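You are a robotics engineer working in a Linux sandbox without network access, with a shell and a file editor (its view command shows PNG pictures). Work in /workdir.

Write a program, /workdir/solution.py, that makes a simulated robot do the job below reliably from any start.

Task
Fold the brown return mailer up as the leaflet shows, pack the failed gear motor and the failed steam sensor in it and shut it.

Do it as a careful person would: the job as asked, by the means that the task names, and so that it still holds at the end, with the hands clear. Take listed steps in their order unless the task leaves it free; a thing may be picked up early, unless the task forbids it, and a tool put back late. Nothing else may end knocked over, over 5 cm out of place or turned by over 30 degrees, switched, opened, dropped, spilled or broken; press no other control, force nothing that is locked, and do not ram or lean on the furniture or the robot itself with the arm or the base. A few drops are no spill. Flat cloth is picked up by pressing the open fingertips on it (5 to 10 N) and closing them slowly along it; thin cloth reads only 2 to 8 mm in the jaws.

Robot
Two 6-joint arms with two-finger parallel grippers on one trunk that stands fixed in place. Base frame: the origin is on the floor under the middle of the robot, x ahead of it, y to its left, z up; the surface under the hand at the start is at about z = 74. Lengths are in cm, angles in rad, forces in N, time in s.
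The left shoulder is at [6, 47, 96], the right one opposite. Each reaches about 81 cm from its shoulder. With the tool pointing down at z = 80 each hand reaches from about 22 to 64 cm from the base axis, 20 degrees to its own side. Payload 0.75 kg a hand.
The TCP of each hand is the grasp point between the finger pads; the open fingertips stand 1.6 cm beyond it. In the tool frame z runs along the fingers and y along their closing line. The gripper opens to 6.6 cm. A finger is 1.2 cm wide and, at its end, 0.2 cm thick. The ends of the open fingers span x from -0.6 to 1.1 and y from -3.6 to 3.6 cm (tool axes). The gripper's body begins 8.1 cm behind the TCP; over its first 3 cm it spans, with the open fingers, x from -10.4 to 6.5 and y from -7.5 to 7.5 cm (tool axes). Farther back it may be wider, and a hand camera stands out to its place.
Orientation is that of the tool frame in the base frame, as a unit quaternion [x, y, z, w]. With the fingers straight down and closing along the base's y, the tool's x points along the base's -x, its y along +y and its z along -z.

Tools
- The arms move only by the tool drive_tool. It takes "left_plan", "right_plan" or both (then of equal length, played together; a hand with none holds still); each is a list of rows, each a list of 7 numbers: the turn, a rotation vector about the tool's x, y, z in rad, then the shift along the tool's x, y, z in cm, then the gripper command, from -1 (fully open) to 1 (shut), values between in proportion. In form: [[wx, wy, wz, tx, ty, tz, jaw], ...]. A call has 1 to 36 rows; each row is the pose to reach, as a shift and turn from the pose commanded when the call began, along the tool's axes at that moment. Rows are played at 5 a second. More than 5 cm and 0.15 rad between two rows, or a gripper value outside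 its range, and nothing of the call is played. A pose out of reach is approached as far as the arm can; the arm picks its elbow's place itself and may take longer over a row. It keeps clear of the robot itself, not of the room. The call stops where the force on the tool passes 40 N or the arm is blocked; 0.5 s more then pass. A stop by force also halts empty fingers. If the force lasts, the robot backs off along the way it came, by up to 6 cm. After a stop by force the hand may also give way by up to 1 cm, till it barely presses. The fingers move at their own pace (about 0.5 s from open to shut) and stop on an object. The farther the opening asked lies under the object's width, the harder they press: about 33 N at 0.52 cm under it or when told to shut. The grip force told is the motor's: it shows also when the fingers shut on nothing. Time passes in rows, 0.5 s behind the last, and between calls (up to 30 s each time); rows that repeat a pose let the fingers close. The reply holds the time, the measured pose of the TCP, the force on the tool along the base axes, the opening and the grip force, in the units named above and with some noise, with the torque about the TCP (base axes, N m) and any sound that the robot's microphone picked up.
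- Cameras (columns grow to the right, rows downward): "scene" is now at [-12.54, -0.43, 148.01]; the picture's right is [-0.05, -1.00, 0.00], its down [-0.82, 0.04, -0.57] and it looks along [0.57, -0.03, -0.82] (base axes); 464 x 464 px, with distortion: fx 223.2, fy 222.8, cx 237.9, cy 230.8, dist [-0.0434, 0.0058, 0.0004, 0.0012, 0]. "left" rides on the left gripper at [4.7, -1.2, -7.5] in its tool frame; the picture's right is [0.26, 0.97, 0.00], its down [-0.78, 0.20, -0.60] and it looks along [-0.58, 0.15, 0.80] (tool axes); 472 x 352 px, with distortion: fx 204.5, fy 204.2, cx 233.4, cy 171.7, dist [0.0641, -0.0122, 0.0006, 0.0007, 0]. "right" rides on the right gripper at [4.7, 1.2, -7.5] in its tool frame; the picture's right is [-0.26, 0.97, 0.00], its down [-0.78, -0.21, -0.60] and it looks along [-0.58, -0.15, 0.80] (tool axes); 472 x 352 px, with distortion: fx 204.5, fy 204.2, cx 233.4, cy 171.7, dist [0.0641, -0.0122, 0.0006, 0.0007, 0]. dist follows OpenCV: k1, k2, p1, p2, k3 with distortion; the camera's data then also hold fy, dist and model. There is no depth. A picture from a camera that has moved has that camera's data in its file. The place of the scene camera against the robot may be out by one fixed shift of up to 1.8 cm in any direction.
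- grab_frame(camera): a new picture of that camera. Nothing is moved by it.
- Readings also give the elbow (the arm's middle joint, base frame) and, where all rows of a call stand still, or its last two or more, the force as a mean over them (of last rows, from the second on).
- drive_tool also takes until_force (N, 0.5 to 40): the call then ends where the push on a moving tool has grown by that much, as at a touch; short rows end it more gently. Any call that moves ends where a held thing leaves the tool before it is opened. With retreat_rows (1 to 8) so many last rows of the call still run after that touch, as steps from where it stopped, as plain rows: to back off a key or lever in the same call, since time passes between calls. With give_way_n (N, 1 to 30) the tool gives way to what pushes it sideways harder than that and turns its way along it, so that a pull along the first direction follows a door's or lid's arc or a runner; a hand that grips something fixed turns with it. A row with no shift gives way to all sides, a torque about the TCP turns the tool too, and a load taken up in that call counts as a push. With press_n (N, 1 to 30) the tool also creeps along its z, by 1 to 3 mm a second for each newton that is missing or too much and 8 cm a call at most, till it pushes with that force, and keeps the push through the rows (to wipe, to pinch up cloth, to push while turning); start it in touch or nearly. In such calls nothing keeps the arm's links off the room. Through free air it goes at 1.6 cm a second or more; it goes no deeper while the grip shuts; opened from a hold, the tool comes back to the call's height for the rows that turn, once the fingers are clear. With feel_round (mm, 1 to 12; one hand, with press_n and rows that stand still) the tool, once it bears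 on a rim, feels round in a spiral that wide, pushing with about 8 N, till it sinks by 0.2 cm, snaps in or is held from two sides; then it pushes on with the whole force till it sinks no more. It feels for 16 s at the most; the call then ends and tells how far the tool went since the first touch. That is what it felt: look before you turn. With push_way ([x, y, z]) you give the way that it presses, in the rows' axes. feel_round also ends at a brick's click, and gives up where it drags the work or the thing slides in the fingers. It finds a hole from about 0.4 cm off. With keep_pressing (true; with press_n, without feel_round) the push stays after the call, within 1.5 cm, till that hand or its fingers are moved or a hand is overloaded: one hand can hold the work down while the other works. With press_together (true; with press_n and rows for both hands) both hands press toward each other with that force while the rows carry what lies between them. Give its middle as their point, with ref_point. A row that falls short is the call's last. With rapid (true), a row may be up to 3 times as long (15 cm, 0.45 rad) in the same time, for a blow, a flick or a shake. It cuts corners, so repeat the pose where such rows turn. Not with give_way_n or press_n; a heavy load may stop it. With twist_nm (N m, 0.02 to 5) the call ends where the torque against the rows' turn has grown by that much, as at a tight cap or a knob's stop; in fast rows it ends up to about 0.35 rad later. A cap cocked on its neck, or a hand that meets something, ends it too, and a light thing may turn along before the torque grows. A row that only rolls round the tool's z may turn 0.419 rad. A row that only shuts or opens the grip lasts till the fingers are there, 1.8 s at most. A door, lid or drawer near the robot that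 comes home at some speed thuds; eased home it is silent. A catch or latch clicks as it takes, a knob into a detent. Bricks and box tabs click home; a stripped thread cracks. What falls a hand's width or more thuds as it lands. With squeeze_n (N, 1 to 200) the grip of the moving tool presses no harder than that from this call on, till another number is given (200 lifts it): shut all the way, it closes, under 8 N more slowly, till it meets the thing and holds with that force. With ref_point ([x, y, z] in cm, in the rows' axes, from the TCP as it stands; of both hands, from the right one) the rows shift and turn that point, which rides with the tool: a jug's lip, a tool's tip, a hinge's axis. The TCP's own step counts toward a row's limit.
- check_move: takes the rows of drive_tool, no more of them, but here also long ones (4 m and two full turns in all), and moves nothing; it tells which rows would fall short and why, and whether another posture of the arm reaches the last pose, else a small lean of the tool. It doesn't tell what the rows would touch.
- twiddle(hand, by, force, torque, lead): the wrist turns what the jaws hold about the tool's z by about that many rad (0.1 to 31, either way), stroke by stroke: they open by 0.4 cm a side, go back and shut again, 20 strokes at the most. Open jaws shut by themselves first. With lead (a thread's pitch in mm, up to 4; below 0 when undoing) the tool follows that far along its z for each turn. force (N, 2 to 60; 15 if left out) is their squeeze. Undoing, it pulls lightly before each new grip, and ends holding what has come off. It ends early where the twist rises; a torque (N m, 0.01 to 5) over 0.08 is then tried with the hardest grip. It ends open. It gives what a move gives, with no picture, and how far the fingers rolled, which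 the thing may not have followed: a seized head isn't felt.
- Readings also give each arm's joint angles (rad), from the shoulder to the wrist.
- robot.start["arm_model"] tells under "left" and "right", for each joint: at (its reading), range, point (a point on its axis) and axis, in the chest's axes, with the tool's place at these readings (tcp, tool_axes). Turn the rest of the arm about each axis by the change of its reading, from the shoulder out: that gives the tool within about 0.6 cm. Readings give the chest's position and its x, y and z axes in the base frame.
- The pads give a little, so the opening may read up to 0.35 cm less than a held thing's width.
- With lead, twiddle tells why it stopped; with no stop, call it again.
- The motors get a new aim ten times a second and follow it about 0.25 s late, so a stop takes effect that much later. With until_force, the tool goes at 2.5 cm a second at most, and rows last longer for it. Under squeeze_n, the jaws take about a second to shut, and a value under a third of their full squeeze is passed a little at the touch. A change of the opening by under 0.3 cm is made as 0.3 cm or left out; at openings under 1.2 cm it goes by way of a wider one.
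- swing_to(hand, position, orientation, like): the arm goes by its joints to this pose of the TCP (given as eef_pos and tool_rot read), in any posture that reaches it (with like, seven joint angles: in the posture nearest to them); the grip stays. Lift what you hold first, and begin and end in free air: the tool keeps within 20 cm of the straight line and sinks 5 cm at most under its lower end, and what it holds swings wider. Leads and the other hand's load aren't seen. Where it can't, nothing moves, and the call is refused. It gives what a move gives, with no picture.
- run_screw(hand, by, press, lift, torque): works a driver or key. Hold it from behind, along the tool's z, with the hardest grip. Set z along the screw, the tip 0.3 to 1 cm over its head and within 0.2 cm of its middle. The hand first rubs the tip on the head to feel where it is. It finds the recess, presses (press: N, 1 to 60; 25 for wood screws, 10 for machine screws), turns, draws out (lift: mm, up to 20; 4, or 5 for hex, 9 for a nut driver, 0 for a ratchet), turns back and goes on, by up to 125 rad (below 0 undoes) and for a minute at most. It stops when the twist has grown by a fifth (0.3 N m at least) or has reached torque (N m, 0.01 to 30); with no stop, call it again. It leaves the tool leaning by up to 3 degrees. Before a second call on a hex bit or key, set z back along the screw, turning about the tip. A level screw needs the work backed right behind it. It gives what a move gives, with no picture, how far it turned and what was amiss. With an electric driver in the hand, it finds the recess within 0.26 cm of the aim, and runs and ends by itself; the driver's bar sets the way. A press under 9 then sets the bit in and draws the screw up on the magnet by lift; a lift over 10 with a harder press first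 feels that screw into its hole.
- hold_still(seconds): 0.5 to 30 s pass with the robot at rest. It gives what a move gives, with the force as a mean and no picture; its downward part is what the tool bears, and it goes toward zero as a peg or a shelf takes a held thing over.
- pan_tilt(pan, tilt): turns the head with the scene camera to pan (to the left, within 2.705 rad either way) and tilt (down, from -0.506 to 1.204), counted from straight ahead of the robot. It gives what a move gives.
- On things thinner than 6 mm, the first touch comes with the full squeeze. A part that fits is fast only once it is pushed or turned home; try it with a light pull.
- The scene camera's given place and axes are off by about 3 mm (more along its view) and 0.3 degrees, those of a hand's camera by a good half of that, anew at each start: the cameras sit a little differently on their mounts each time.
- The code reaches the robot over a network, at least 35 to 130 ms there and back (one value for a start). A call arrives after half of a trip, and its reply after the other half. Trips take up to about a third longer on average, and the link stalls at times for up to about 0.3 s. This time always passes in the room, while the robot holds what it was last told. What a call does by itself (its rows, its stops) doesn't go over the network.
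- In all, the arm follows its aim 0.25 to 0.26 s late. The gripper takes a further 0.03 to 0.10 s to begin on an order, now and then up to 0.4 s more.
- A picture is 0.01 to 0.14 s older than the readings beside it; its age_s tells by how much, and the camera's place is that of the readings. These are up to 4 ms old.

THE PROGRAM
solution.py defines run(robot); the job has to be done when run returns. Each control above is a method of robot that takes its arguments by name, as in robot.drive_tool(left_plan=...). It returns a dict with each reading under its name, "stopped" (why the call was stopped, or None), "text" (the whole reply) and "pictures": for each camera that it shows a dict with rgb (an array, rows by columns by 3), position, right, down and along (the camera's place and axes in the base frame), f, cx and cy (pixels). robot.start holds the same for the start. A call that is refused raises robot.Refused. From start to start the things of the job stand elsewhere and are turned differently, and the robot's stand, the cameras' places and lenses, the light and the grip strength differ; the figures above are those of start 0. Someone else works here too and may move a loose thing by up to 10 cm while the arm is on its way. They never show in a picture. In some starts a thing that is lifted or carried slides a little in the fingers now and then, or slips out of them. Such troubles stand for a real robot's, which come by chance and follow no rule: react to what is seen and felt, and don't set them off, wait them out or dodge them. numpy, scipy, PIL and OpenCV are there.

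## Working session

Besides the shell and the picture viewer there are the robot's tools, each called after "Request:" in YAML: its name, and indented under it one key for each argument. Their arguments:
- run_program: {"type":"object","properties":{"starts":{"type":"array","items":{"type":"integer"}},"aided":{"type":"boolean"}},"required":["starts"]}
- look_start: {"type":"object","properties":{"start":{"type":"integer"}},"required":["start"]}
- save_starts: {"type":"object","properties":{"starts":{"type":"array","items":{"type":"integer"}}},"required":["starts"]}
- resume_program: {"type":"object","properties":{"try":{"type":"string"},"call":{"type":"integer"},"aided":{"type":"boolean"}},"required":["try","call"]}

Start 0 reads:
time: 0.0
left_eef_pos: [30.52, 73.57, 99.24]
left_tool_rot: [-0.001, 1.0, -0.01, -0.01]
left_force: [-0.2, 0.1, 0.1]
left_wrist_torque: [-0.02, 0.0, -0.02]
left_gripper_width: 6.61
left_grip_force: 0.2
left_joint angles: [-0.826, 0.049, 0.0, 1.738, -0.002, 1.382, -0.826]
left_elbow: [11.11, 52.5, 125.7]
right_eef_pos: [38.3, -16.47, 98.15]
right_tool_rot: [-0.002, 1.0, -0.006, -0.005]
right_force: [-0.7, 0.0, -0.4]
right_wrist_torque: [0.03, 0.03, 0.02]
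right_gripper_width: 6.61
right_grip_force: 0.1
right_joint angles: [0.757, 0.321, 0.0, 1.4, 0.0, 1.436, 0.752]
right_elbow: [16.99, -36.59, 122.61]
chest position: [-0.01, 0.0, 96.01]
chest axes: [[1.0, -0.0004, 0.0], [0.0004, 1.0, 0.0], [0.0, 0.0, 1.0]]
head pan, tilt: [-0.054, 0.969]
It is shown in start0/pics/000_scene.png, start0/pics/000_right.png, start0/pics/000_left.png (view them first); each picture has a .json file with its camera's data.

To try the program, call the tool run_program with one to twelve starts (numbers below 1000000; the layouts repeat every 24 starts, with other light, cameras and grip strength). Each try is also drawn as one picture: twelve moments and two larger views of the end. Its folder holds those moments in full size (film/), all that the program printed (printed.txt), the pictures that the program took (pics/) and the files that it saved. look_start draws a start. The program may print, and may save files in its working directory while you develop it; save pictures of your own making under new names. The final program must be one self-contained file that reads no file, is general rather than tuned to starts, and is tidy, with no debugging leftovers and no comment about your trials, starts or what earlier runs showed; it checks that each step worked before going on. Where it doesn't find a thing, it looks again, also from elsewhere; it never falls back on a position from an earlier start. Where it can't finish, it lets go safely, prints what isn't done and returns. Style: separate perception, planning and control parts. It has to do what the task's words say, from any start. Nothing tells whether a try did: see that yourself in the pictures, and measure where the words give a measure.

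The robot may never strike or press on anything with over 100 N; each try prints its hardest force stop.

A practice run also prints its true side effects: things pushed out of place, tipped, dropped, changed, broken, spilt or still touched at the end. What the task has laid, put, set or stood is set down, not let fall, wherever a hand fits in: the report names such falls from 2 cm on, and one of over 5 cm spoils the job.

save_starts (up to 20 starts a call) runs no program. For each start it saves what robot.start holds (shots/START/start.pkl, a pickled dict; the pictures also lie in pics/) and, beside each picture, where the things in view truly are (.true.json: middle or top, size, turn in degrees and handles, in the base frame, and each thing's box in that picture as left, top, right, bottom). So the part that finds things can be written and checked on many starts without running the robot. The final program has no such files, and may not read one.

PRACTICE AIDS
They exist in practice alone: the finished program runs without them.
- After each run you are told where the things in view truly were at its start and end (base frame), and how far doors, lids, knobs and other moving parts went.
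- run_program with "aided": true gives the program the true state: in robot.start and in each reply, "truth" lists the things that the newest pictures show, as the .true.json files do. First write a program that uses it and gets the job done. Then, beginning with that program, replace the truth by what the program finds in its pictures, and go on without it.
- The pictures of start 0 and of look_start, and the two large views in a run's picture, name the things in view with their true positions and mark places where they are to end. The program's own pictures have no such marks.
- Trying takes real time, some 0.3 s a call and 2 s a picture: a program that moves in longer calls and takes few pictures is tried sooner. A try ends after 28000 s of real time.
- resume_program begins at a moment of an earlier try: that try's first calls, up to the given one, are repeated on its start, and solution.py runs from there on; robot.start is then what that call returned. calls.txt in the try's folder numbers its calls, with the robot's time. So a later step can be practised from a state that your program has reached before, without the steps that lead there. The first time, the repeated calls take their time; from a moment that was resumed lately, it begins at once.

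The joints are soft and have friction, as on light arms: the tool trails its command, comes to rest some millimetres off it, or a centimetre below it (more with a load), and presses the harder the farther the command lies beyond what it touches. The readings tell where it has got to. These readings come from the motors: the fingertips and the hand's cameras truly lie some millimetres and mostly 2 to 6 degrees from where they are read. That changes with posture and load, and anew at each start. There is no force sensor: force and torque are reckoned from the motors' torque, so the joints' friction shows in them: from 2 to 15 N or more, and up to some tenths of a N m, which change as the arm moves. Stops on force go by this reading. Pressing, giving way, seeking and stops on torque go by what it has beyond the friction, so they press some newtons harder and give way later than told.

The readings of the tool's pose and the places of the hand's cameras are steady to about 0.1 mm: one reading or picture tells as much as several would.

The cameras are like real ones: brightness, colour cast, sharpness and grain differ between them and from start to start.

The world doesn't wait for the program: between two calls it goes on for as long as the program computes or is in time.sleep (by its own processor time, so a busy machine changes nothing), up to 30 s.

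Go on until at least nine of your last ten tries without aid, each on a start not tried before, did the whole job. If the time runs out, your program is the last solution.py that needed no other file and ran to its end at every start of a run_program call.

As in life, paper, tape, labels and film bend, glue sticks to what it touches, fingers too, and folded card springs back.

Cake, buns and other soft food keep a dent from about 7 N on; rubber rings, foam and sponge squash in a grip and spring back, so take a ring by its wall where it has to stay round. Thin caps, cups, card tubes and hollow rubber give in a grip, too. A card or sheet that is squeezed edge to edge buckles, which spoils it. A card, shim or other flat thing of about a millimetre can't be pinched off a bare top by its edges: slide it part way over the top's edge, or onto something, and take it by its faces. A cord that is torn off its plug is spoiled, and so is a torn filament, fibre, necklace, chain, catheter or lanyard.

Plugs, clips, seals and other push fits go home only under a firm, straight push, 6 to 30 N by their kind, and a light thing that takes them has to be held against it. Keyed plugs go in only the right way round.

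```bash
cd /workdir; ls -laR . | head -50; for f in start0/pics/*.json; do echo $f; cat $f; echo; done; nproc; free -g; python3 -c "import cv2,scipy,numpy;print(cv2.__version__,scipy.__version__,numpy.__version__)"; pip list 2>/dev/null
```

```text
.:
total 16
drwxr-xr-x  4 agent agent 4096 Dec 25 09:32 .
drwxr-xr-x 22 root  root  4096 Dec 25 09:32 ..
drwxr-xr-x  2 agent agent 4096 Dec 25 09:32 pics
drwxr-xr-x  3 agent agent 4096 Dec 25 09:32 start0

./pics:
total 8
drwxr-xr-x 2 agent agent 4096 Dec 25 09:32 .
drwxr-xr-x 4 agent agent 4096 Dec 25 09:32 ..

./start0:
total 12
drwxr-xr-x 3 agent agent 4096 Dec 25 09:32 .
drwxr-xr-x 4 agent agent 4096 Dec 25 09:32 ..
drwxr-xr-x 2 agent agent 4096 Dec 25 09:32 pics

./start0/pics:
total 788
drwxr-xr-x 2 agent agent   4096 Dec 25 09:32 .
drwxr-xr-x 3 agent agent   4096 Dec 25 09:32 ..
-rw-r--r-- 1 agent agent    275 Jan  1  1970 000_left.json
-rw-r--r-- 1 agent agent 248161 Jan  1  1970 000_left.png
-rw-r--r-- 1 agent agent    275 Jan  1  1970 000_right.json
-rw-r--r-- 1 agent agent 240518 Jan  1  1970 000_right.png
-rw-r--r-- 1 agent agent    275 Jan  1  1970 000_scene.json
-rw-r--r-- 1 agent agent 291147 Jan  1  1970 000_scene.png
start0/pics/000_left.json
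{"position": [25.98, 72.51, 106.74], "right": [-0.2576, 0.9661, -0.0163], "down": [0.7873, 0.2197, 0.5762], "along": [0.5602, 0.1357, -0.8172], "f": 204.5, "cx": 233.4, "cy": 171.7, "fy": 204.2, "dist": [0.0641, -0.0122, 0.0006, 0.0007, 0], "model": "radial", "age_s": 0.021}
start0/pics/000_right.json
{"position": [33.66, -15.15, 105.71], "right": [0.252, 0.9677, -0.0153], "down": [0.7828, -0.1945, 0.591], "along": [0.5689, -0.1609, -0.8065], "f": 204.5, "cx": 233.4, "cy": 171.7, "fy": 204.2, "dist": [0.0641, -0.0122, 0.0006, 0.0007, 0], "model": "radial", "age_s": 0.037}
start0/pics/000_scene.json
{"position": [-12.54, -0.43, 148.01], "right": [-0.0538, -0.9986, 0.0], "down": [-0.823, 0.0444, -0.5664], "along": [0.5655, -0.0305, -0.8242], "f": 223.2, "cx": 237.9, "cy": 230.8, "fy": 222.8, "dist": [-0.0434, 0.0058, 0.0004, 0.0012, 0], "model": "radial", "age_s": 0.028}
2
               total        used        free      shared  buff/cache   available
Mem:               3           0           3           0           0           3
Swap:              0           0           0
4.12.0 1.16.1 2.3.5
```

View /workdir/start0/pics/000_scene.png

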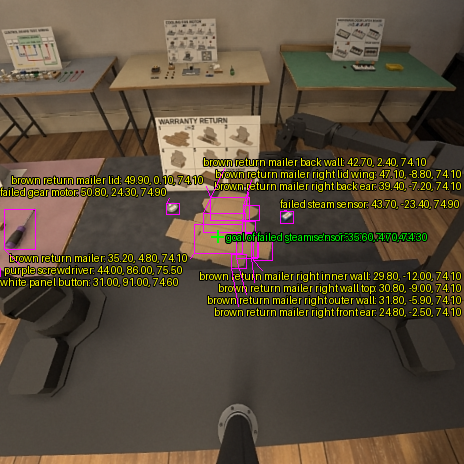

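View /workdir/start0/pics/000_right.png

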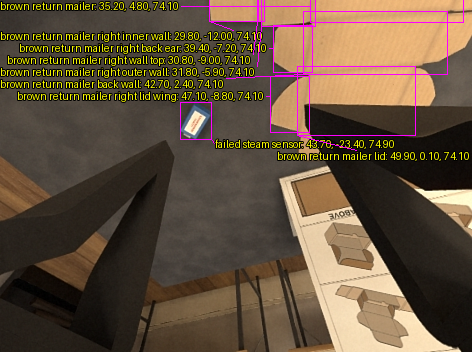

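View /workdir/start0/pics/000_left.png

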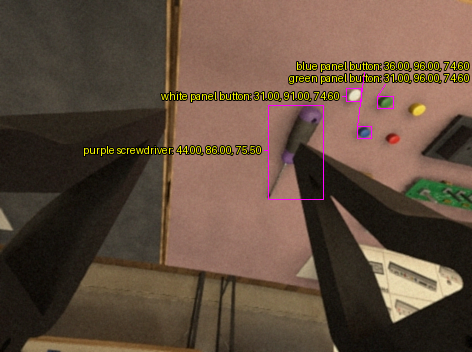

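Request:
save_starts:
  starts: [0,1,2,3,4,5,6,7,8,9,10,11,12,13,14,15,16,17,18,19]

```text
shots/0: start.pkl, pics/000_scene.true.json, pics/000_right.true.json, pics/000_left.true.json
shots/1: start.pkl, pics/000_scene.true.json, pics/000_right.true.json, pics/000_left.true.json
shots/2: start.pkl, pics/000_scene.true.json, pics/000_right.true.json, pics/000_left.true.json
shots/3: start.pkl, pics/000_scene.true.json, pics/000_right.true.json, pics/000_left.true.json
shots/4: start.pkl, pics/000_scene.true.json, pics/000_right.true.json, pics/000_left.true.json
shots/5: start.pkl, pics/000_scene.true.json, pics/000_right.true.json, pics/000_left.true.json
shots/6: start.pkl, pics/000_scene.true.json, pics/000_right.true.json, pics/000_left.true.json
shots/7: start.pkl, pics/000_scene.true.json, pics/000_right.true.json, pics/000_left.true.json
shots/8: start.pkl, pics/000_scene.true.json, pics/000_right.true.json, pics/000_left.true.json
shots/9: start.pkl, pics/000_scene.true.json, pics/000_right.true.json, pics/000_left.true.json
shots/10: start.pkl, pics/000_scene.true.json, pics/000_right.true.json, pics/000_left.true.json
shots/11: start.pkl, pics/000_scene.true.json, pics/000_right.true.json, pics/000_left.true.json
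shots/12: start.pkl, pics/000_scene.true.json, pics/000_right.true.json, pics/000_left.true.json
shots/13: start.pkl, pics/000_scene.true.json, pics/000_right.true.json, pics/000_left.true.json
shots/14: start.pkl, pics/000_scene.true.json, pics/000_right.true.json, pics/000_left.true.json
shots/15: start.pkl, pics/000_scene.true.json, pics/000_right.true.json, pics/000_left.true.json
shots/16: start.pkl, pics/000_scene.true.json, pics/000_right.true.json, pics/000_left.true.json
shots/17: start.pkl, pics/000_scene.true.json, pics/000_right.true.json, pics/000_left.true.json
shots/18: start.pkl, pics/000_scene.true.json, pics/000_right.true.json, pics/000_left.true.json
shots/19: start.pkl, pics/000_scene.true.json, pics/000_right.true.json, pics/000_left.true.json
```

Request:
save_starts:
  starts: [20,21,22,23]

```text
shots/20: start.pkl, pics/000_scene.true.json, pics/000_right.true.json, pics/000_left.true.json
shots/21: start.pkl, pics/000_scene.true.json, pics/000_right.true.json, pics/000_left.true.json
shots/22: start.pkl, pics/000_scene.true.json, pics/000_right.true.json, pics/000_left.true.json
shots/23: start.pkl, pics/000_scene.true.json, pics/000_right.true.json, pics/000_left.true.json
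```

```bash
cd /workdir; ls -R shots/0; cat shots/0/pics/000_scene.true.json; echo; python3 -c "
import pickle
d=pickle.load(open('shots/0/start.pkl','rb'))
for k,v in d.items():
    if k=='pictures':
        for c,p in v.items(): print(c,{a:(b if a!='rgb' else b.shape) for a,b in p.items()})
    else: print(k,':',v)
"
```

```text
shots/0:
pics
start.pkl

shots/0/pics:
000_left.json
000_left.png
000_left.true.json
000_right.json
000_right.png
000_right.true.json
000_scene.json
000_scene.png
000_scene.true.json
{"time_s": 0.0, "things": [{"name": "brown return mailer", "centre": [35.2, 4.8, 74.1], "size": [16.6, 9.8, 0.3], "yaw": -108.0, "tilt": 0, "foot_top_z": [74.0, 74.3], "box": [194, 224, 242, 253]}, {"name": "failed gear motor", "centre": [50.8, 24.3, 74.9], "size": [4.9, 4.9, 1.9], "yaw": -47.0, "tilt": 0, "foot_top_z": [74.0, 75.9], "box": [166, 203, 179, 214]}, {"name": "brown return mailer inside", "top": [35.6, 4.7, 74.3], "size": [12.2, 7.1], "yaw": -108.0}, {"name": "failed steam sensor", "centre": [43.7, -23.4, 74.9], "size": [5.4, 2.8, 1.8], "yaw": -54.0, "tilt": 0, "foot_top_z": [74.0, 75.8], "box": [280, 211, 293, 223]}, {"name": "brown return mailer right back ear", "centre": [39.4, -7.2, 74.1], "handles": [[38.6, -8.6, 74.1]], "moves": "turns", "axis": [-0.95, 0.31, 0.0], "pivot": [40.3, -5.2, 74.1], "now": 0.0, "shut_open": [90.0, 0.0], "box": [242, 221, 255, 233]}, {"name": "brown return mailer right inner wall", "centre": [29.8, -12.0, 74.1], "handles": [[29.2, -14.0, 74.1]], "moves": "turns", "axis": [-0.95, 0.31, 0.0], "pivot": [30.7, -9.3, 74.1], "now": -0.0, "shut_open": [90.0, 0.0], "box": [253, 236, 272, 260]}, {"name": "brown return mailer right wall top", "centre": [30.8, -9.0, 74.1], "moves": "turns", "axis": [-0.95, 0.31, 0.0], "pivot": [30.9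, -8.7, 74.1], "now": -0.0, "shut_open": [90.0, 0.0], "box": [251, 236, 258, 257]}, {"name": "brown return mailer right lid wing", "centre": [47.1, -8.8, 74.1], "handles": [[47.4, -11.0, 74.1]], "moves": "turns", "axis": [-0.95, 0.31, 0.0], "pivot": [47.6, -6.7, 74.1], "now": 0.0, "shut_open": [90.0, 0.0], "box": [243, 205, 259, 220]}, {"name": "brown return mailer right outer wall", "centre": [31.8, -5.9, 74.1], "moves": "turns", "axis": [-0.95, 0.31, 0.0], "pivot": [32.7, -3.1, 74.1], "now": -0.0, "shut_open": [90.0, 0.0], "box": [236, 232, 257, 258]}, {"name": "purple screwdriver", "centre": [44.0, 86.0, 75.5], "size": [20.4, 3.4, 3.1], "yaw": 0.0, "tilt": 0, "foot_top_z": [74.0, 77.1], "handles": [[38.4, 86.0, 75.5]], "box": [4, 209, 35, 249]}, {"name": "white panel button", "centre": [31.0, 91.0, 74.6], "size": [1.6, 1.6, 1.2], "yaw": -90.0, "tilt": 0, "foot_top_z": [74.0, 75.2], "box": [-8, 254, -1, 258]}, {"name": "brown return mailer right front ear", "centre": [24.8, -2.5, 74.1], "handles": [[24.7, -4.1, 74.1]], "moves": "turns", "axis": [-0.95, 0.31, 0.0], "pivot": [25.3, -0.4, 74.1], "now": -0.0, "shut_open": [90.0, 0.0], "box": [231, 254, 246, 268]}, {"name": "brown return mailer back wall", "centre": [42.7, 2.4, 74.1], "moves": "turns", "axis": [-0.31, -0.95, 0.0], "pivot": [39.9, 3.3, 74.1], "now": -0.0, "shut_open": [90.0, 0.0], "box": [203, 213, 245, 232]}, {"name": "brown return mailer lid", "centre": [49.9, 0.1, 74.1], "moves": "turns", "axis": [-0.31, -0.95, 0.0], "pivot": [45.4, 1.5, 74.1], "now": -0.0, "shut_open": [90.0, 0.0], "box": [210, 197, 249, 220]}, {"name": "green panel button", "centre": [31.0, 96.0, 74.6], "size": [1.6, 1.6, 1.2], "yaw": -90.0, "tilt": 0, "foot_top_z": [74.0, 75.2]}, {"name": "blue panel button", "centre": [36.0, 96.0, 74.6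], "size": [1.6, 1.6, 1.2], "yaw": -90.0, "tilt": 0, "foot_top_z": [74.0, 75.2]}]}
stopped : None
text : time: 0.0
left_eef_pos: [30.52, 73.57, 99.24]
left_tool_rot: [-0.001, 1.0, -0.01, -0.01]
left_force: [-0.2, 0.1, 0.1]
left_wrist_torque: [-0.02, 0.0, -0.02]
left_gripper_width: 6.61
left_grip_force: 0.2
left_joint angles: [-0.826, 0.049, 0.0, 1.738, -0.002, 1.382, -0.826]
left_elbow: [11.11, 52.5, 125.7]
right_eef_pos: [38.3, -16.47, 98.15]
right_tool_rot: [-0.002, 1.0, -0.006, -0.005]
right_force: [-0.7, 0.0, -0.4]
right_wrist_torque: [0.03, 0.03, 0.02]
right_gripper_width: 6.61
right_grip_force: 0.1
right_joint angles: [0.757, 0.321, 0.0, 1.4, 0.0, 1.436, 0.752]
right_elbow: [16.99, -36.59, 122.61]
chest position: [-0.01, 0.0, 96.01]
chest axes: [[1.0, -0.0004, 0.0], [0.0004, 1.0, 0.0], [0.0, 0.0, 1.0]]
head pan, tilt: [-0.054, 0.969]
time : 0.0
left_eef_pos : [30.52, 73.57, 99.24]
left_tool_rot : [-0.001, 1.0, -0.01, -0.01]
left_force : [-0.2, 0.1, 0.1]
left_wrist_torque : [-0.02, 0.0, -0.02]
left_gripper_width : 6.61
left_grip_force : 0.2
left_joint angles : [-0.826, 0.049, 0.0, 1.738, -0.002, 1.382, -0.826]
left_elbow : [11.11, 52.5, 125.7]
right_eef_pos : [38.3, -16.47, 98.15]
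right_tool_rot : [-0.002, 1.0, -0.006, -0.005]
right_force : [-0.7, 0.0, -0.4]
right_wrist_torque : [0.03, 0.03, 0.02]
right_gripper_width : 6.61
right_grip_force : 0.1
right_joint angles : [0.757, 0.321, 0.0, 1.4, 0.0, 1.436, 0.752]
right_elbow : [16.99, -36.59, 122.61]
chest position : [-0.01, 0.0, 96.01]
chest axes : [[1.0, -0.0004, 0.0], [0.0004, 1.0, 0.0], [0.0, 0.0, 1.0]]
head pan, tilt : [-0.054, 0.969]
scene {'position': array([-12.54,  -0.43, 148.01]), 'right': array([-0.0538, -0.9986,  0.    ]), 'down': array([-0.823 ,  0.0444, -0.5664]), 'along': array([ 0.5655, -0.0305, -0.8242]), 'f': 223.2, 'cx': 237.9, 'cy': 230.8, 'fy': 222.8, 'dist': array([-0.0434,  0.0058,  0.0004,  0.0012,  0.    ]), 'model': 'radial', 'age_s': 0.028, 'rgb': (464, 464, 3)}
right {'position': array([ 33.66, -15.15, 105.71]), 'right': array([ 0.252 ,  0.9677, -0.0153]), 'down': array([ 0.7828, -0.1945,  0.591 ]), 'along': array([ 0.5689, -0.1609, -0.8065]), 'f': 204.5, 'cx': 233.4, 'cy': 171.7, 'fy': 204.2, 'dist': array([ 0.0641, -0.0122,  0.0006,  0.0007,  0.    ]), 'model': 'radial', 'age_s': 0.037, 'rgb': (352, 472, 3)}
left {'position': array([ 25.98,  72.51, 106.74]), 'right': array([-0.2576,  0.9661, -0.0163]), 'down': array([0.7873, 0.2197, 0.5762]), 'along': array([ 0.5602,  0.1357, -0.8172]), 'f': 204.5, 'cx': 233.4, 'cy': 171.7, 'fy': 204.2, 'dist': array([ 0.0641, -0.0122,  0.0006,  0.0007,  0.    ]), 'model': 'radial', 'age_s': 0.021, 'rgb': (352, 472, 3)}
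arm_model : {'left': {'at': [-0.82589, 0.04974, 0.0, 1.73817, -0.00157, 1.38317, -0.82484], 'range': [[-3.05433, 3.05433], [-1.81514, 1.22173], [0.0, 0.0], [0.03491, 3.10669], [-3.05433, 3.05433], [-1.8326, 2.19911], [-3.05433, 3.05433]], 'point': [[6.0, 47.0, -4.8], [6.0, 47.0, 0.0], [6.0, 47.0, 0.0], [11.04, 52.47, 29.67], [24.28, 66.83, 25.36], [30.9, 74.01, 23.2], [30.68, 73.79, 12.73]], 'axis': [[0.0, 0.0, -1.0], [-0.7352, 0.6779, 0.0], [0.0, 0.0, 0.0], [-0.7352, 0.6779, 0.0], [-0.662, -0.7179, 0.2155], [-0.735, 0.6781, 0.0015], [0.0211, 0.0207, 0.9996]], 'slides': [False, False, False, False, False, False, False], 'tcp': [30.49, 73.59, 3.24], 'tool_axes': [[-0.9998, -0.0014, 0.0203], [-0.0018, 0.9998, -0.0206], [-0.0203, -0.0207, -0.9996]]}, 'right': {'at': [0.758, 0.32114, 0.0, 1.3994, -0.0007, 1.43693, 0.75276], 'range': [[-3.05433, 3.05433], [-1.81514, 1.22173], [0.0, 0.0], [0.03491, 3.10669], [-3.05433, 3.05433], [-1.8326, 2.19911], [-3.05433, 3.05433]], 'point': [[6.0, -47.0, -4.81], [6.0, -47.0, 0.0], [6.0, -47.0, 0.0], [16.98, -36.6, 26.59], [31.34, -23.01, 23.6], [38.52, -16.21, 22.11], [38.41, -16.33, 11.63]], 'axis': [[0.0, 0.0, 1.0], [-0.6875, 0.7262, 0.0], [0.0, 0.0, 0.0], [-0.6875, 0.7262, 0.0], [0.7181, 0.6798, -0.1493], [-0.6876, 0.7261, -0.0007], [-0.0112, -0.0115, -0.9999]], 'slides': [False, False, False, False, False, False, False], 'tcp': [38.31, -16.44, 2.14], 'tool_axes': [[-0.9999, -0.0045, 0.0104], [-0.0046, 0.9999, -0.0115], [-0.0104, -0.0115, -0.9999]]}}
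```

```bash
cd /workdir; mkdir -p tmp; python3 -c "
import pickle,cv2,numpy as np
ims=[]
for s in range(24):
    d=pickle.load(open(f'shots/{s}/start.pkl','rb'))
    im=d['pictures']['scene']['rgb'][:,:,::-1].copy()
    cv2.putText(im,str(s),(5,25),0,0.9,(0,255,255),2)
    ims.append(im)
    if s==0: cv2.imwrite('tmp/s0.png',cv2.resize(im[100:300,130:330],None,fx=5,fy=5,interpolation=cv2.INTER_CUBIC))
for k in range(2):
    cv2.imwrite(f'tmp/all{k}.png',np.vstack([np.hstack(ims[k*12+i*4:k*12+i*4+4]) for i in range(3)]))
"
```

```text
(no output)
```

View /workdir/tmp/s0.png

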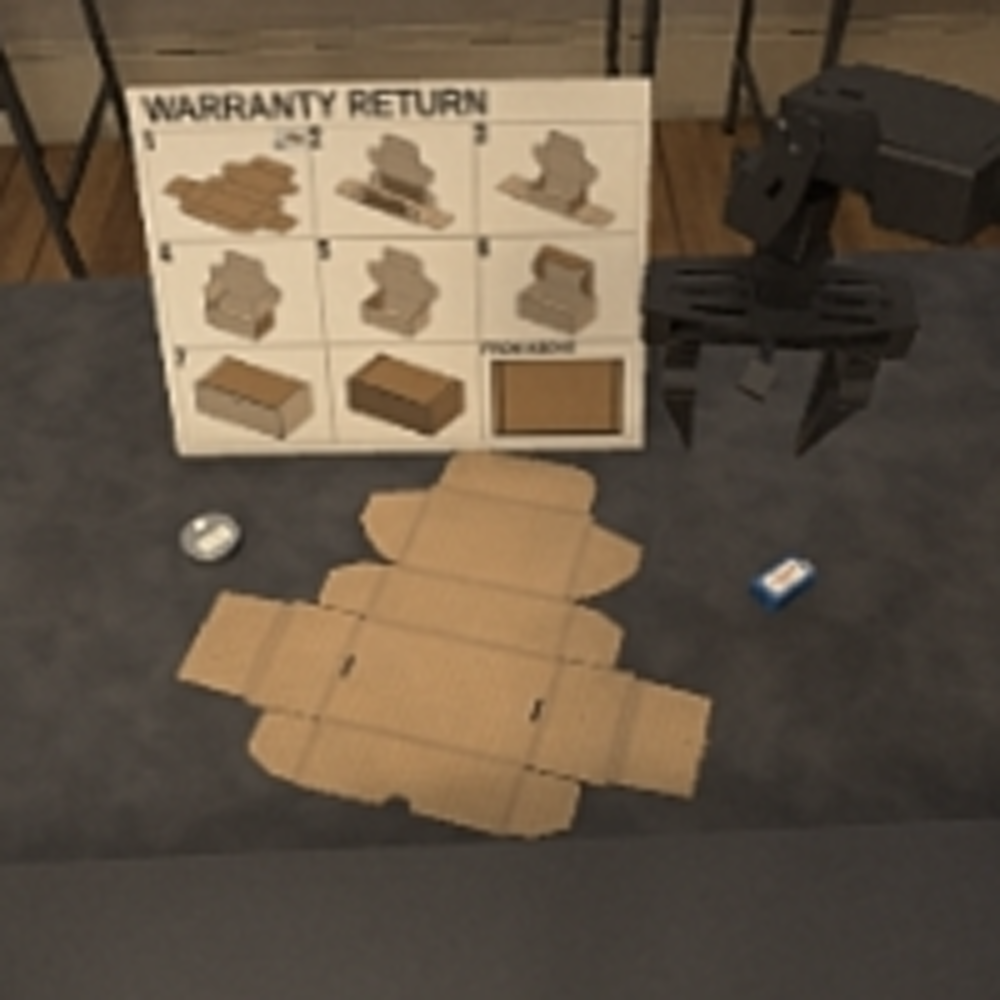

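View /workdir/tmp/all0.png

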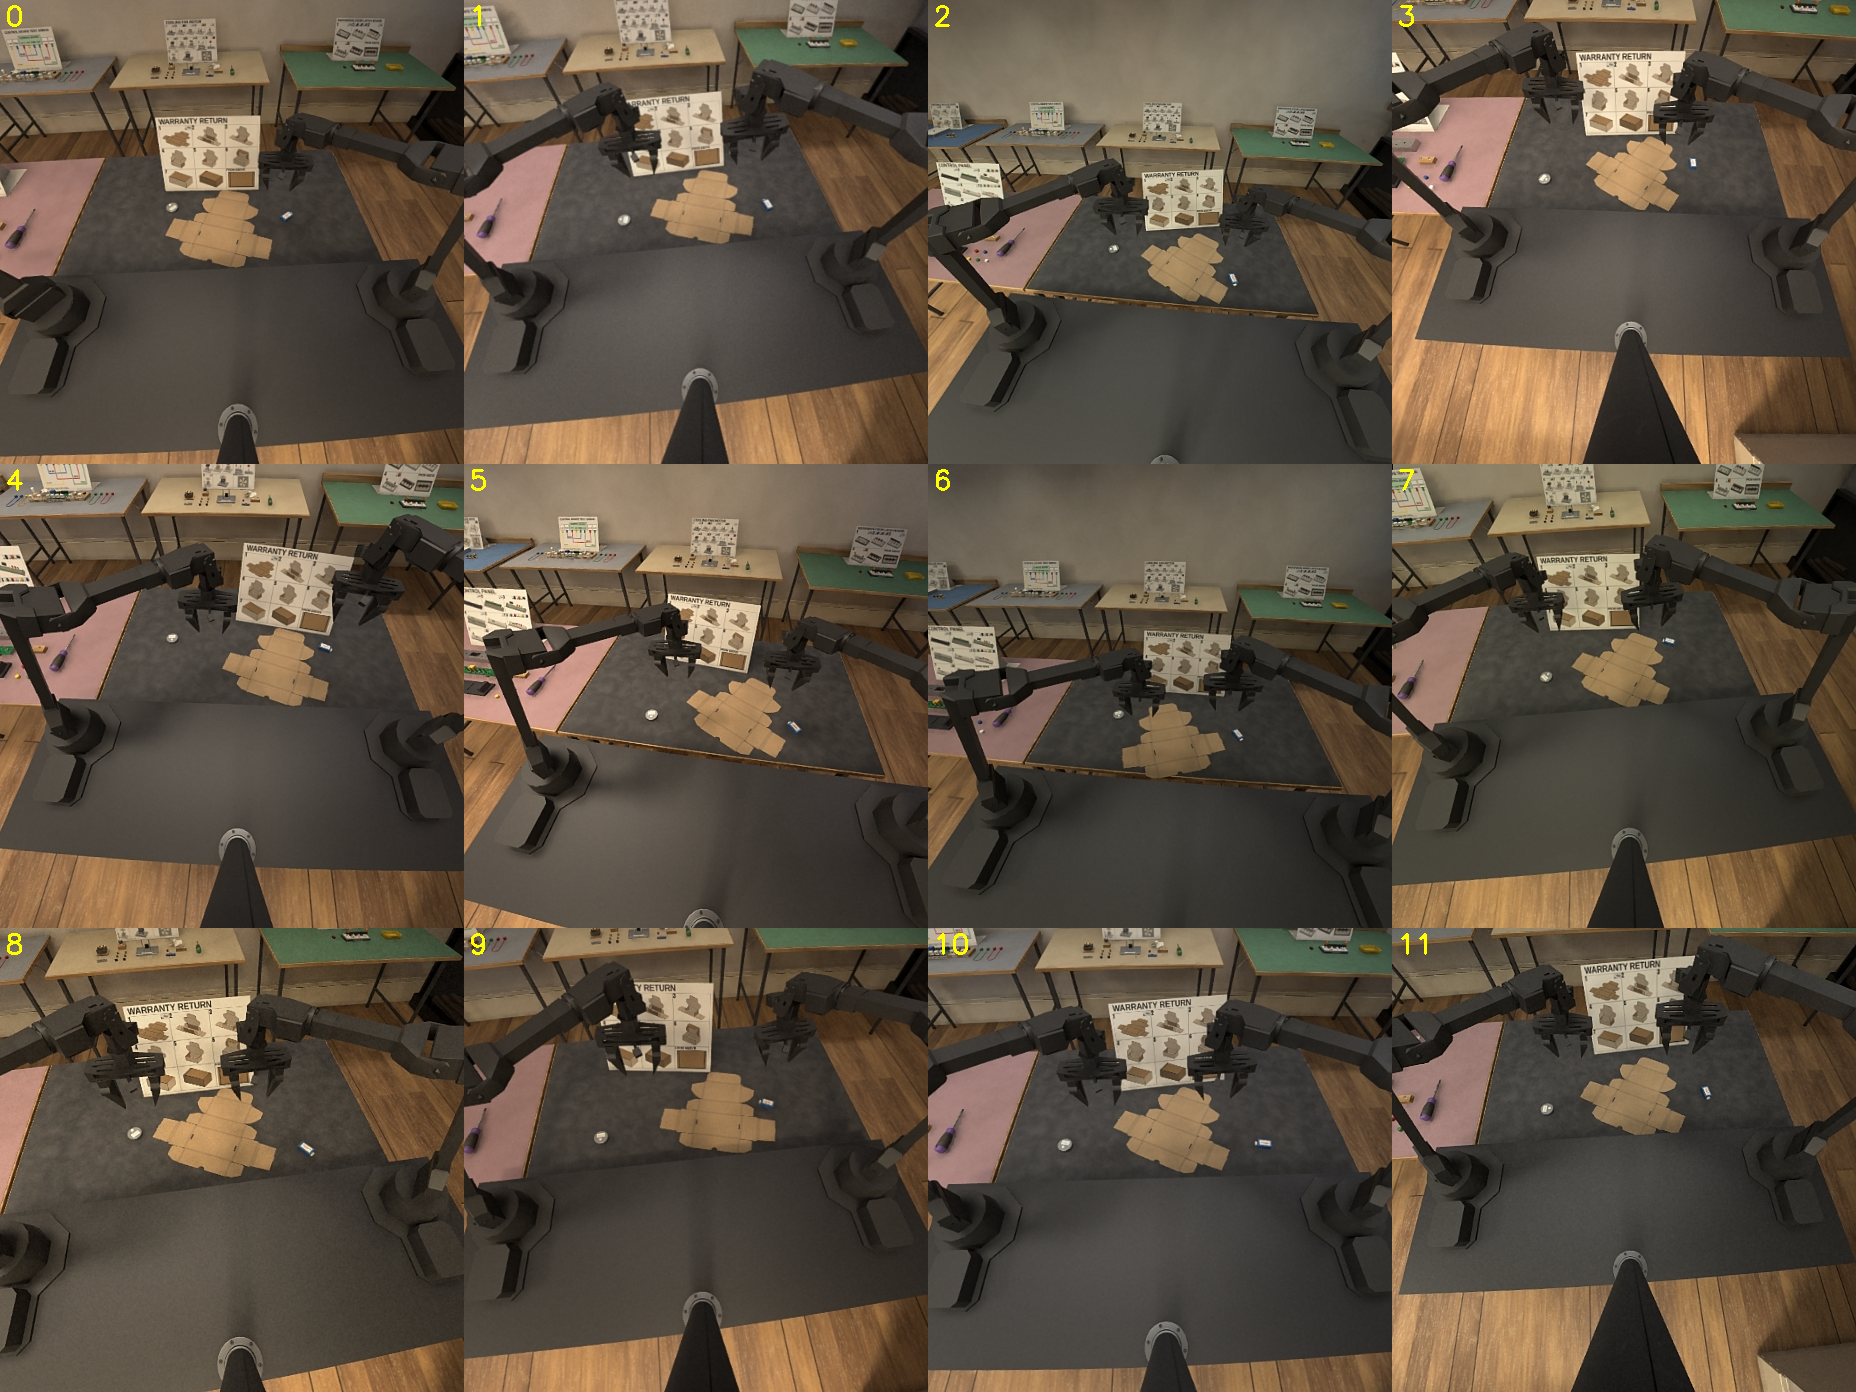

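View /workdir/tmp/all1.png

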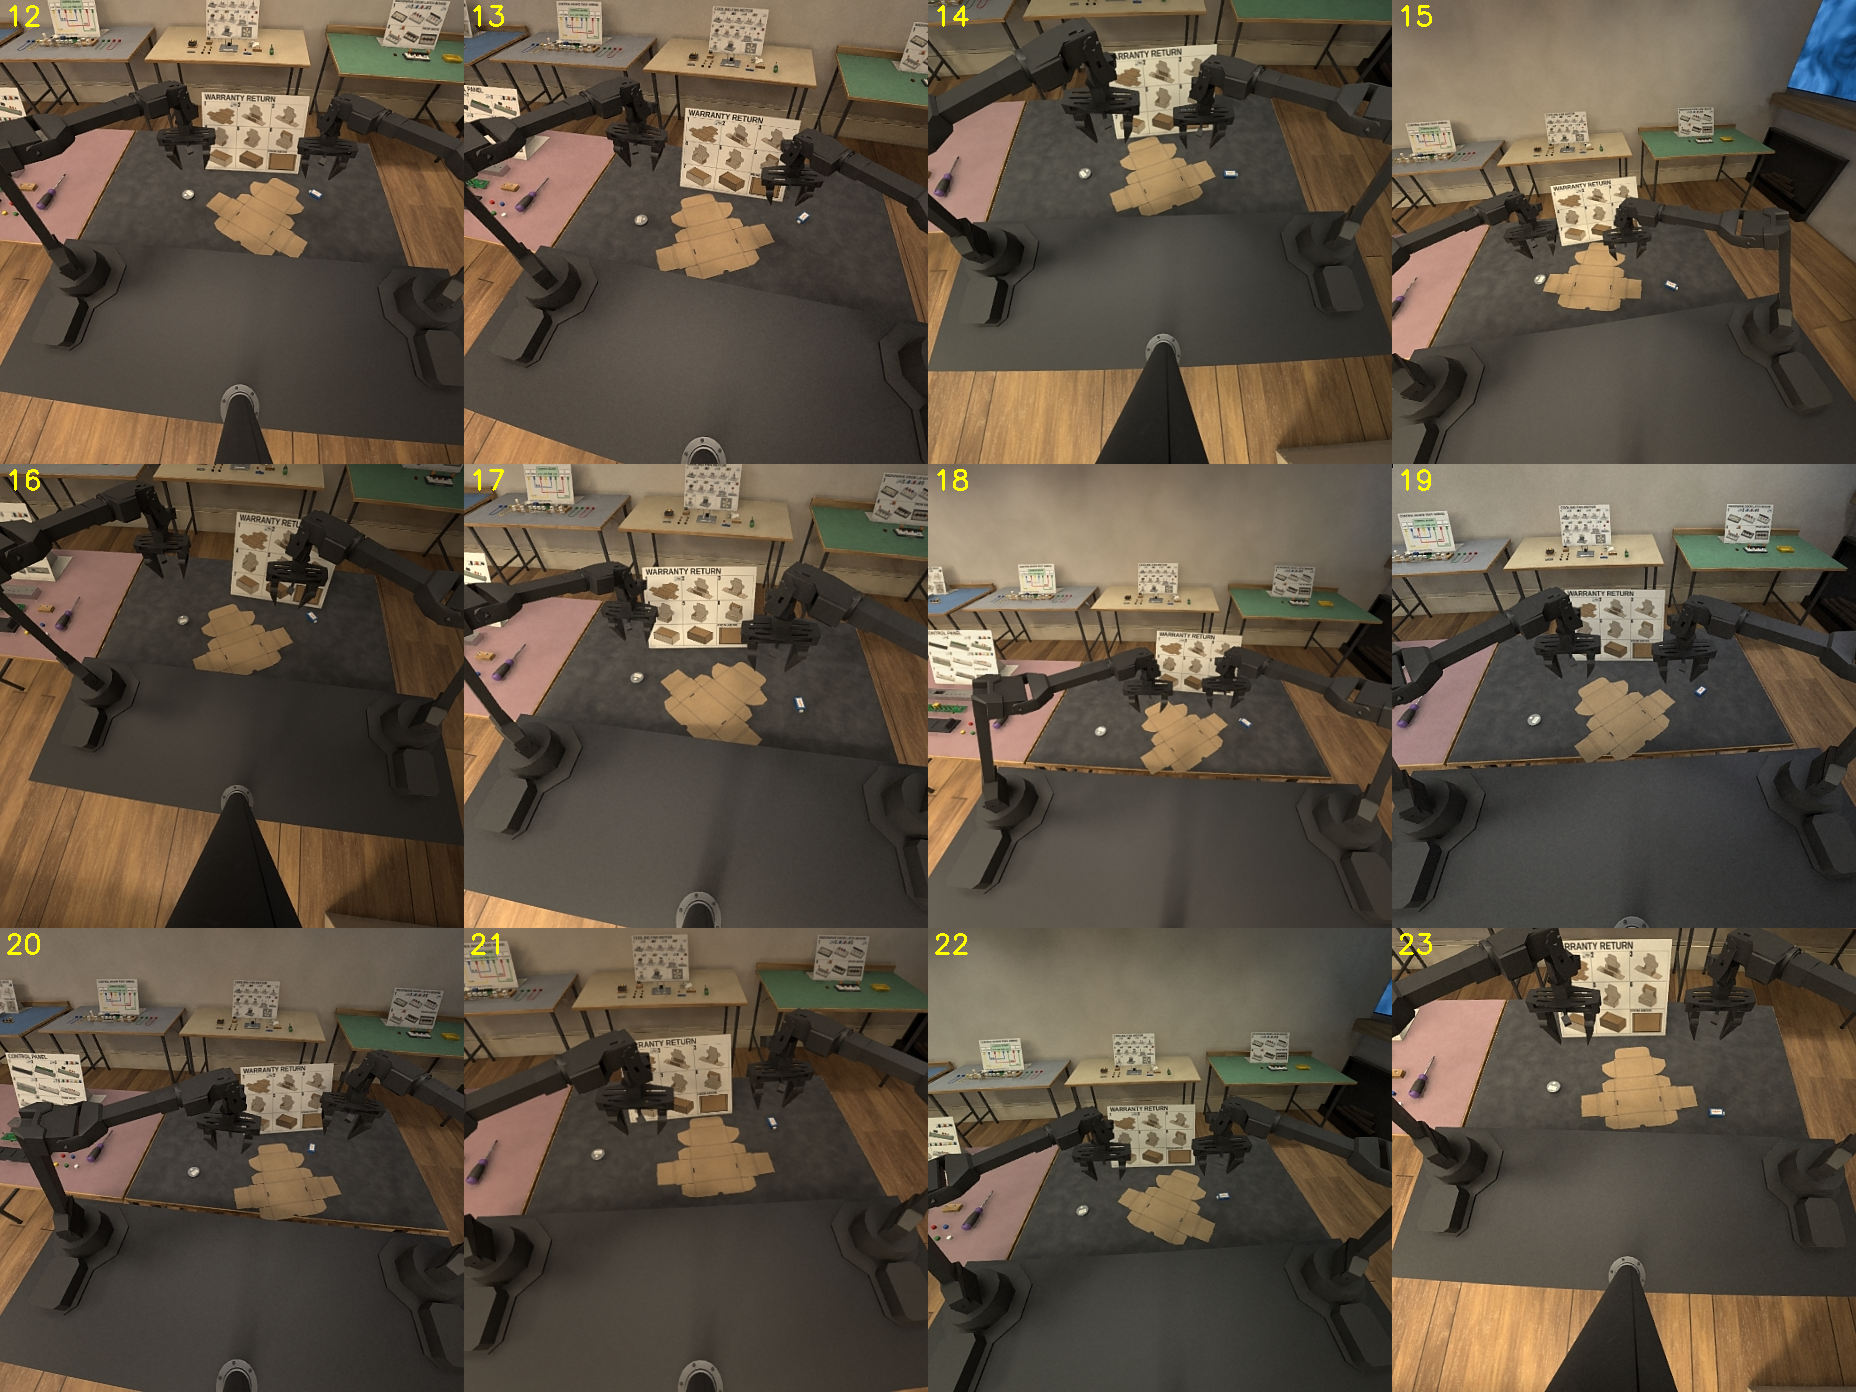

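```bash
cd /workdir; cat > tmp/geo.py <<'E'
import json,glob,numpy as np,pickle,collections
allp=collections.defaultdict(list)
for s in range(24):
    th={}
    for f in glob.glob(f'shots/{s}/pics/*.true.json'):
        for t in json.load(open(f))['things']: th[t['name']]=t
    d=pickle.load(open(f'shots/{s}/start.pkl','rb'))
    m=th['brown return mailer']
    g=th.get('failed gear motor',{});se=th.get('failed steam sensor',{})
    print(s,m['centre'],m['size'],m['yaw'],'|',g.get('centre'),g.get('size'),'|',se.get('centre'),se.get('size'),se.get('yaw'),'|',d['left_eef_pos'],d['right_eef_pos'],d['scene'] if 'scene' in d and False else '',d['chest position'])
    a=np.radians(m['yaw']);X=np.array([np.cos(a),np.sin(a),0]);Y=np.array([-np.sin(a),np.cos(a),0]);R=np.array([X,Y,[0,0,1]]);c=np.array(m['centre'])
    for n,t in th.items():
        if n.startswith('brown') and 'pivot' in t:
            allp[n].append(np.r_[R@(t['centre']-c),R@(t['pivot']-c),R@t['axis'],R@(t['handles'][0]-c) if 'handles' in t else np.zeros(3)])
        elif n.startswith('brown') and 'top' in t:
            allp[n].append(np.r_[R@(t['top']-c),t['size']])
        elif not n.startswith('brown') and not n.startswith('failed'):
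            allp['other '+n].append(np.array(t.get('centre',t.get('top'))))
np.set_printoptions(precision=2,suppress=True,linewidth=200)
for n,v in sorted(allp.items()): print(n,len(v),np.mean(v,0),np.std(v,0).max().round(2))
E
python3 tmp/geo.py
```

```text
0 [35.2, 4.8, 74.1] [16.6, 9.8, 0.3] -108.0 | [50.8, 24.3, 74.9] [4.9, 4.9, 1.9] | [43.7, -23.4, 74.9] [5.4, 2.8, 1.8] -54.0 | [30.52, 73.57, 99.24] [38.3, -16.47, 98.15]  [-0.01, 0.0, 96.01]
1 [35.2, -6.2, 74.1] [16.6, 9.8, 0.3] -109.0 | [36.1, 24.7, 74.9] [4.9, 4.9, 1.9] | [37.8, -33.8, 74.9] [5.4, 2.8, 1.8] 15.0 | [33.37, 11.43, 103.21] [30.02, -18.53, 107.64]  [0.01, -0.01, 96.01]
2 [39.8, -1.9, 74.1] [16.6, 9.8, 0.3] -121.0 | [48.8, 31.7, 74.9] [4.9, 4.9, 1.9] | [36.8, -23.9, 74.9] [5.4, 2.8, 1.8] -167.0 | [31.09, 16.9, 106.59] [36.76, -19.7, 98.89]  [0.01, -0.0, 95.99]
3 [37.6, 1.9, 74.1] [16.6, 9.8, 0.3] -122.0 | [36.0, 37.5, 74.9] [4.9, 4.9, 1.9] | [46.6, -24.3, 74.9] [5.4, 2.8, 1.8] 0.0 | [38.07, 22.88, 102.4] [33.18, -11.78, 100.13]  [-0.01, -0.01, 96.01]
4 [35.3, -12.4, 74.1] [16.6, 9.8, 0.3] -109.0 | [52.3, 30.8, 74.9] [4.9, 4.9, 1.9] | [49.6, -34.3, 74.9] [5.4, 2.8, 1.8] -114.0 | [33.86, 9.57, 100.06] [32.26, -26.61, 107.23]  [-0.0, 0.01, 96.01]
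5 [39.4, -3.0, 74.1] [16.6, 9.8, 0.3] -120.0 | [36.5, 29.2, 74.9] [4.9, 4.9, 1.9] | [39.0, -26.2, 74.9] [5.4, 2.8, 1.8] 38.0 | [38.08, 17.02, 98.94] [38.49, -15.85, 98.11]  [0.01, -0.02, 96.02]
6 [35.3, 1.1, 74.1] [16.6, 9.8, 0.3] -74.0 | [51.0, 27.5, 74.9] [4.9, 4.9, 1.9] | [44.0, -25.7, 74.9] [5.4, 2.8, 1.8] -152.0 | [33.13, 12.08, 98.95] [32.31, -14.01, 104.41]  [-0.01, -0.0, 96.0]
7 [36.1, -1.0, 74.1] [16.6, 9.8, 0.3] -122.0 | [38.6, 28.4, 74.9] [4.9, 4.9, 1.9] | [52.6, -24.5, 74.9] [5.4, 2.8, 1.8] 63.0 | [40.98, 20.46, 98.67] [33.23, -11.62, 104.25]  [0.01, -0.01, 96.0]
8 [38.1, -0.3, 74.1] [16.6, 9.8, 0.3] -117.0 | [45.2, 25.7, 74.9] [4.9, 4.9, 1.9] | [30.3, -29.9, 74.9] [5.4, 2.8, 1.8] -142.0 | [32.06, 14.86, 103.09] [33.27, -11.64, 100.05]  [-0.01, -0.0, 96.02]
9 [35.2, -12.4, 74.1] [16.6, 9.8, 0.3] -105.0 | [34.2, 28.9, 74.9] [4.9, 4.9, 1.9] | [41.9, -31.8, 74.9] [5.4, 2.8, 1.8] 62.0 | [34.32, 8.12, 102.92] [39.18, -28.94, 98.17]  [-0.01, 0.02, 96.01]
10 [37.6, -3.4, 74.1] [16.6, 9.8, 0.3] -117.0 | [35.4, 32.6, 74.9] [4.9, 4.9, 1.9] | [33.8, -35.2, 74.9] [5.4, 2.8, 1.8] 80.0 | [32.2, 14.45, 99.94] [32.3, -14.11, 100.63]  [0.01, -0.0, 95.99]
11 [34.9, -4.1, 74.1] [16.6, 9.8, 0.3] -118.0 | [35.2, 28.3, 74.9] [4.9, 4.9, 1.9] | [38.8, -34.0, 74.9] [5.4, 2.8, 1.8] -171.0 | [39.09, 14.34, 97.61] [31.04, -16.87, 104.98]  [0.02, -0.02, 96.03]
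12 [35.2, -0.9, 74.1] [16.6, 9.8, 0.3] -121.0 | [46.3, 26.9, 74.9] [4.9, 4.9, 1.9] | [51.3, -25.1, 74.9] [5.4, 2.8, 1.8] 54.0 | [37.27, 18.66, 100.13] [37.84, -17.41, 98.96]  [0.01, -0.0, 95.99]
13 [35.2, 7.8, 74.1] [16.6, 9.8, 0.3] -61.0 | [39.9, 37.0, 74.9] [4.9, 4.9, 1.9] | [54.2, -21.8, 74.9] [5.4, 2.8, 1.8] 145.0 | [38.32, 30.29, 103.54] [40.22, -10.39, 96.39]  [0.0, 0.02, 95.99]
14 [35.9, -1.8, 74.1] [16.6, 9.8, 0.3] -69.0 | [41.9, 29.2, 74.9] [4.9, 4.9, 1.9] | [39.4, -28.2, 74.9] [5.4, 2.8, 1.8] -93.0 | [26.77, 10.96, 107.47] [33.21, -11.82, 98.06]  [-0.01, 0.0, 96.01]
15 [38.3, 6.3, 74.1] [16.6, 9.8, 0.3] -104.0 | [44.4, 28.9, 74.9] [4.9, 4.9, 1.9] | [32.5, -26.4, 74.9] [5.4, 2.8, 1.8] -128.0 | [36.68, 19.9, 99.9] [34.22, -8.23, 96.56]  [0.0, 0.01, 96.02]
16 [33.5, 4.6, 74.1] [16.6, 9.8, 0.3] -59.0 | [45.1, 32.5, 74.9] [4.9, 4.9, 1.9] | [54.2, -23.0, 74.9] [5.4, 2.8, 1.8] -141.0 | [40.64, 28.9, 101.44] [34.23, -8.15, 100.77]  [0.0, 0.0, 96.0]
17 [33.5, 5.2, 74.1] [16.6, 9.8, 0.3] -128.0 | [42.6, 32.7, 74.9] [4.9, 4.9, 1.9] | [39.1, -26.2, 74.9] [5.4, 2.8, 1.8] -169.0 | [41.42, 28.44, 96.69] [27.36, -9.02, 105.7]  [0.0, 0.0, 95.99]
18 [38.1, -5.7, 74.1] [16.6, 9.8, 0.3] -52.0 | [40.2, 32.2, 74.9] [4.9, 4.9, 1.9] | [48.3, -32.3, 74.9] [5.4, 2.8, 1.8] 42.0 | [34.23, 8.42, 98.35] [38.42, -16.04, 97.15]  [-0.01, 0.01, 96.01]
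19 [36.6, -2.9, 74.1] [16.6, 9.8, 0.3] -54.0 | [39.3, 31.7, 74.9] [4.9, 4.9, 1.9] | [49.4, -33.2, 74.9] [5.4, 2.8, 1.8] -49.0 | [33.36, 11.5, 104.42] [31.52, -15.89, 102.87]  [-0.03, 0.02, 95.99]
20 [34.2, -13.4, 74.1] [16.6, 9.8, 0.3] -75.0 | [38.8, 24.7, 74.9] [4.9, 4.9, 1.9] | [57.9, -24.9, 74.9] [5.4, 2.8, 1.8] -13.0 | [27.7, 8.13, 104.85] [35.48, -22.04, 106.38]  [0.0, 0.0, 96.0]
21 [36.6, -8.6, 74.1] [16.6, 9.8, 0.3] -86.0 | [44.3, 33.8, 74.9] [4.9, 4.9, 1.9] | [56.5, -33.4, 74.9] [5.4, 2.8, 1.8] -172.0 | [26.92, 10.68, 106.0] [35.88, -21.31, 104.74]  [0.01, -0.01, 96.01]
22 [38.2, -2.6, 74.1] [16.6, 9.8, 0.3] -120.0 | [40.6, 31.2, 74.9] [4.9, 4.9, 1.9] | [44.1, -28.6, 74.9] [5.4, 2.8, 1.8] 93.0 | [32.22, 14.48, 104.27] [30.57, -17.68, 106.53]  [0.01, 0.0, 95.98]
23 [35.1, -1.9, 74.1] [16.6, 9.8, 0.3] -82.0 | [39.5, 29.3, 74.9] [4.9, 4.9, 1.9] | [30.6, -28.9, 74.9] [5.4, 2.8, 1.8] -89.0 | [32.13, 14.74, 104.04] [37.21, -18.83, 101.78]  [0.01, 0.01, 96.01]
brown return mailer back wall 19 [-0.02  7.82  0.   -0.03  4.89  0.    1.    0.    0.    0.    0.    0.  ] 0.05
brown return mailer front wall 20 [-0.02 -7.77  0.   -0.01 -4.89  0.   -1.   -0.    0.    0.    0.    0.  ] 0.04
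brown return mailer inside 24 [-0.01  0.4   0.2  12.2   7.1 ] 0.05
brown return mailer left back ear 15 [-10.12   7.65   0.    -7.99   7.88   0.     0.     1.     0.   -11.7    7.29   0.  ] 0.05
brown return mailer left front ear 21 [-10.13  -7.65   0.    -8.    -7.88   0.    -0.     1.     0.   -11.7   -7.28   0.  ] 0.07
brown return mailer left inner wall 21 [-17.65  -0.02   0.   -14.82  -0.02   0.    -0.     1.     0.   -19.72  -0.02   0.  ] 0.1
brown return mailer left lid wing 6 [ -9.32  15.44   0.    -7.2   15.26   0.     0.     1.     0.   -11.32  16.39   0.  ] 0.09
brown return mailer left outer wall 20 [-11.26  -0.01   0.    -8.34  -0.     0.    -0.     1.     0.     0.     0.     0.  ] 0.06
brown return mailer left wall top 20 [-14.49  -0.02   0.   -14.15  -0.03   0.    -0.     1.     0.     0.     0.     0.  ] 0.09
brown return mailer lid 8 [-0.03 15.45  0.   -0.05 10.68  0.    1.    0.    0.    0.    0.    0.  ] 0.05
brown return mailer right back ear 22 [10.1   7.66  0.    7.97  7.87  0.    0.   -1.    0.   11.67  7.28  0.  ] 0.07
brown return mailer right front ear 22 [10.11 -7.64  0.    7.98 -7.87  0.    0.   -1.    0.   11.69 -7.26  0.  ] 0.06
brown return mailer right inner wall 23 [17.61  0.01  0.   14.8   0.01  0.    0.   -1.    0.   19.7   0.03  0.  ] 0.09
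brown return mailer right lid wing 16 [ 9.25 15.46  0.    7.17 15.3   0.    0.   -1.    0.   11.26 16.42  0.  ] 0.08
brown return mailer right outer wall 24 [11.24  0.01  0.    8.32 -0.01  0.    0.   -1.    0.    0.    0.    0.  ] 0.06
brown return mailer right wall top 24 [14.48  0.01  0.   14.13  0.01  0.    0.   -1.    0.    0.    0.    0.  ] 0.07
brown return mailer tuck flap 3 [-0.02 22.73  0.   -0.02 20.18  0.    1.   -0.    0.    0.01 24.5   0.  ] 0.11
other blue panel button 1 [36.  96.  74.6] 0.0
other green panel button 1 [31.  96.  74.6] 0.0
other purple screwdriver 1 [44.  86.  75.5] 0.0
other white panel button 1 [31.  91.  74.6] 0.0
```

Request:
look_start:
  start: 23

```text
time: 0.0
left_eef_pos: [32.13, 14.74, 104.04]
left_tool_rot: [0.002, 1.0, 0.006, -0.004]
left_force: [0.0, 0.0, -0.7]
left_wrist_torque: [0.0, 0.02, 0.01]
left_gripper_width: 6.59
left_grip_force: 0.0
left_joint angles: [0.89, 0.201, 0.0, 1.377, 0.0, 1.58, 0.887]
left_elbow: [13.4, 37.79, 124.21]
right_eef_pos: [37.21, -18.83, 101.78]
right_tool_rot: [-0.002, 1.0, -0.004, -0.005]
right_force: [0.2, 0.0, -0.2]
right_wrist_torque: [-0.01, 0.01, -0.01]
right_gripper_width: 6.59
right_grip_force: 0.1
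right_joint angles: [0.735, 0.222, 0.0, 1.422, 0.0, 1.513, 0.73]
right_elbow: [15.2, -38.7, 124.0]
chest position: [0.01, 0.01, 96.01]
chest axes: [[1.0, -0.0004, 0.0], [0.0004, 1.0, 0.0], [0.0, 0.0, 1.0]]
head pan, tilt: [0.04, 1.197]
pictures: runs/003_start23/pics/000_scene.png, runs/003_start23/pics/000_right.png, runs/003_start23/pics/000_left.png
```

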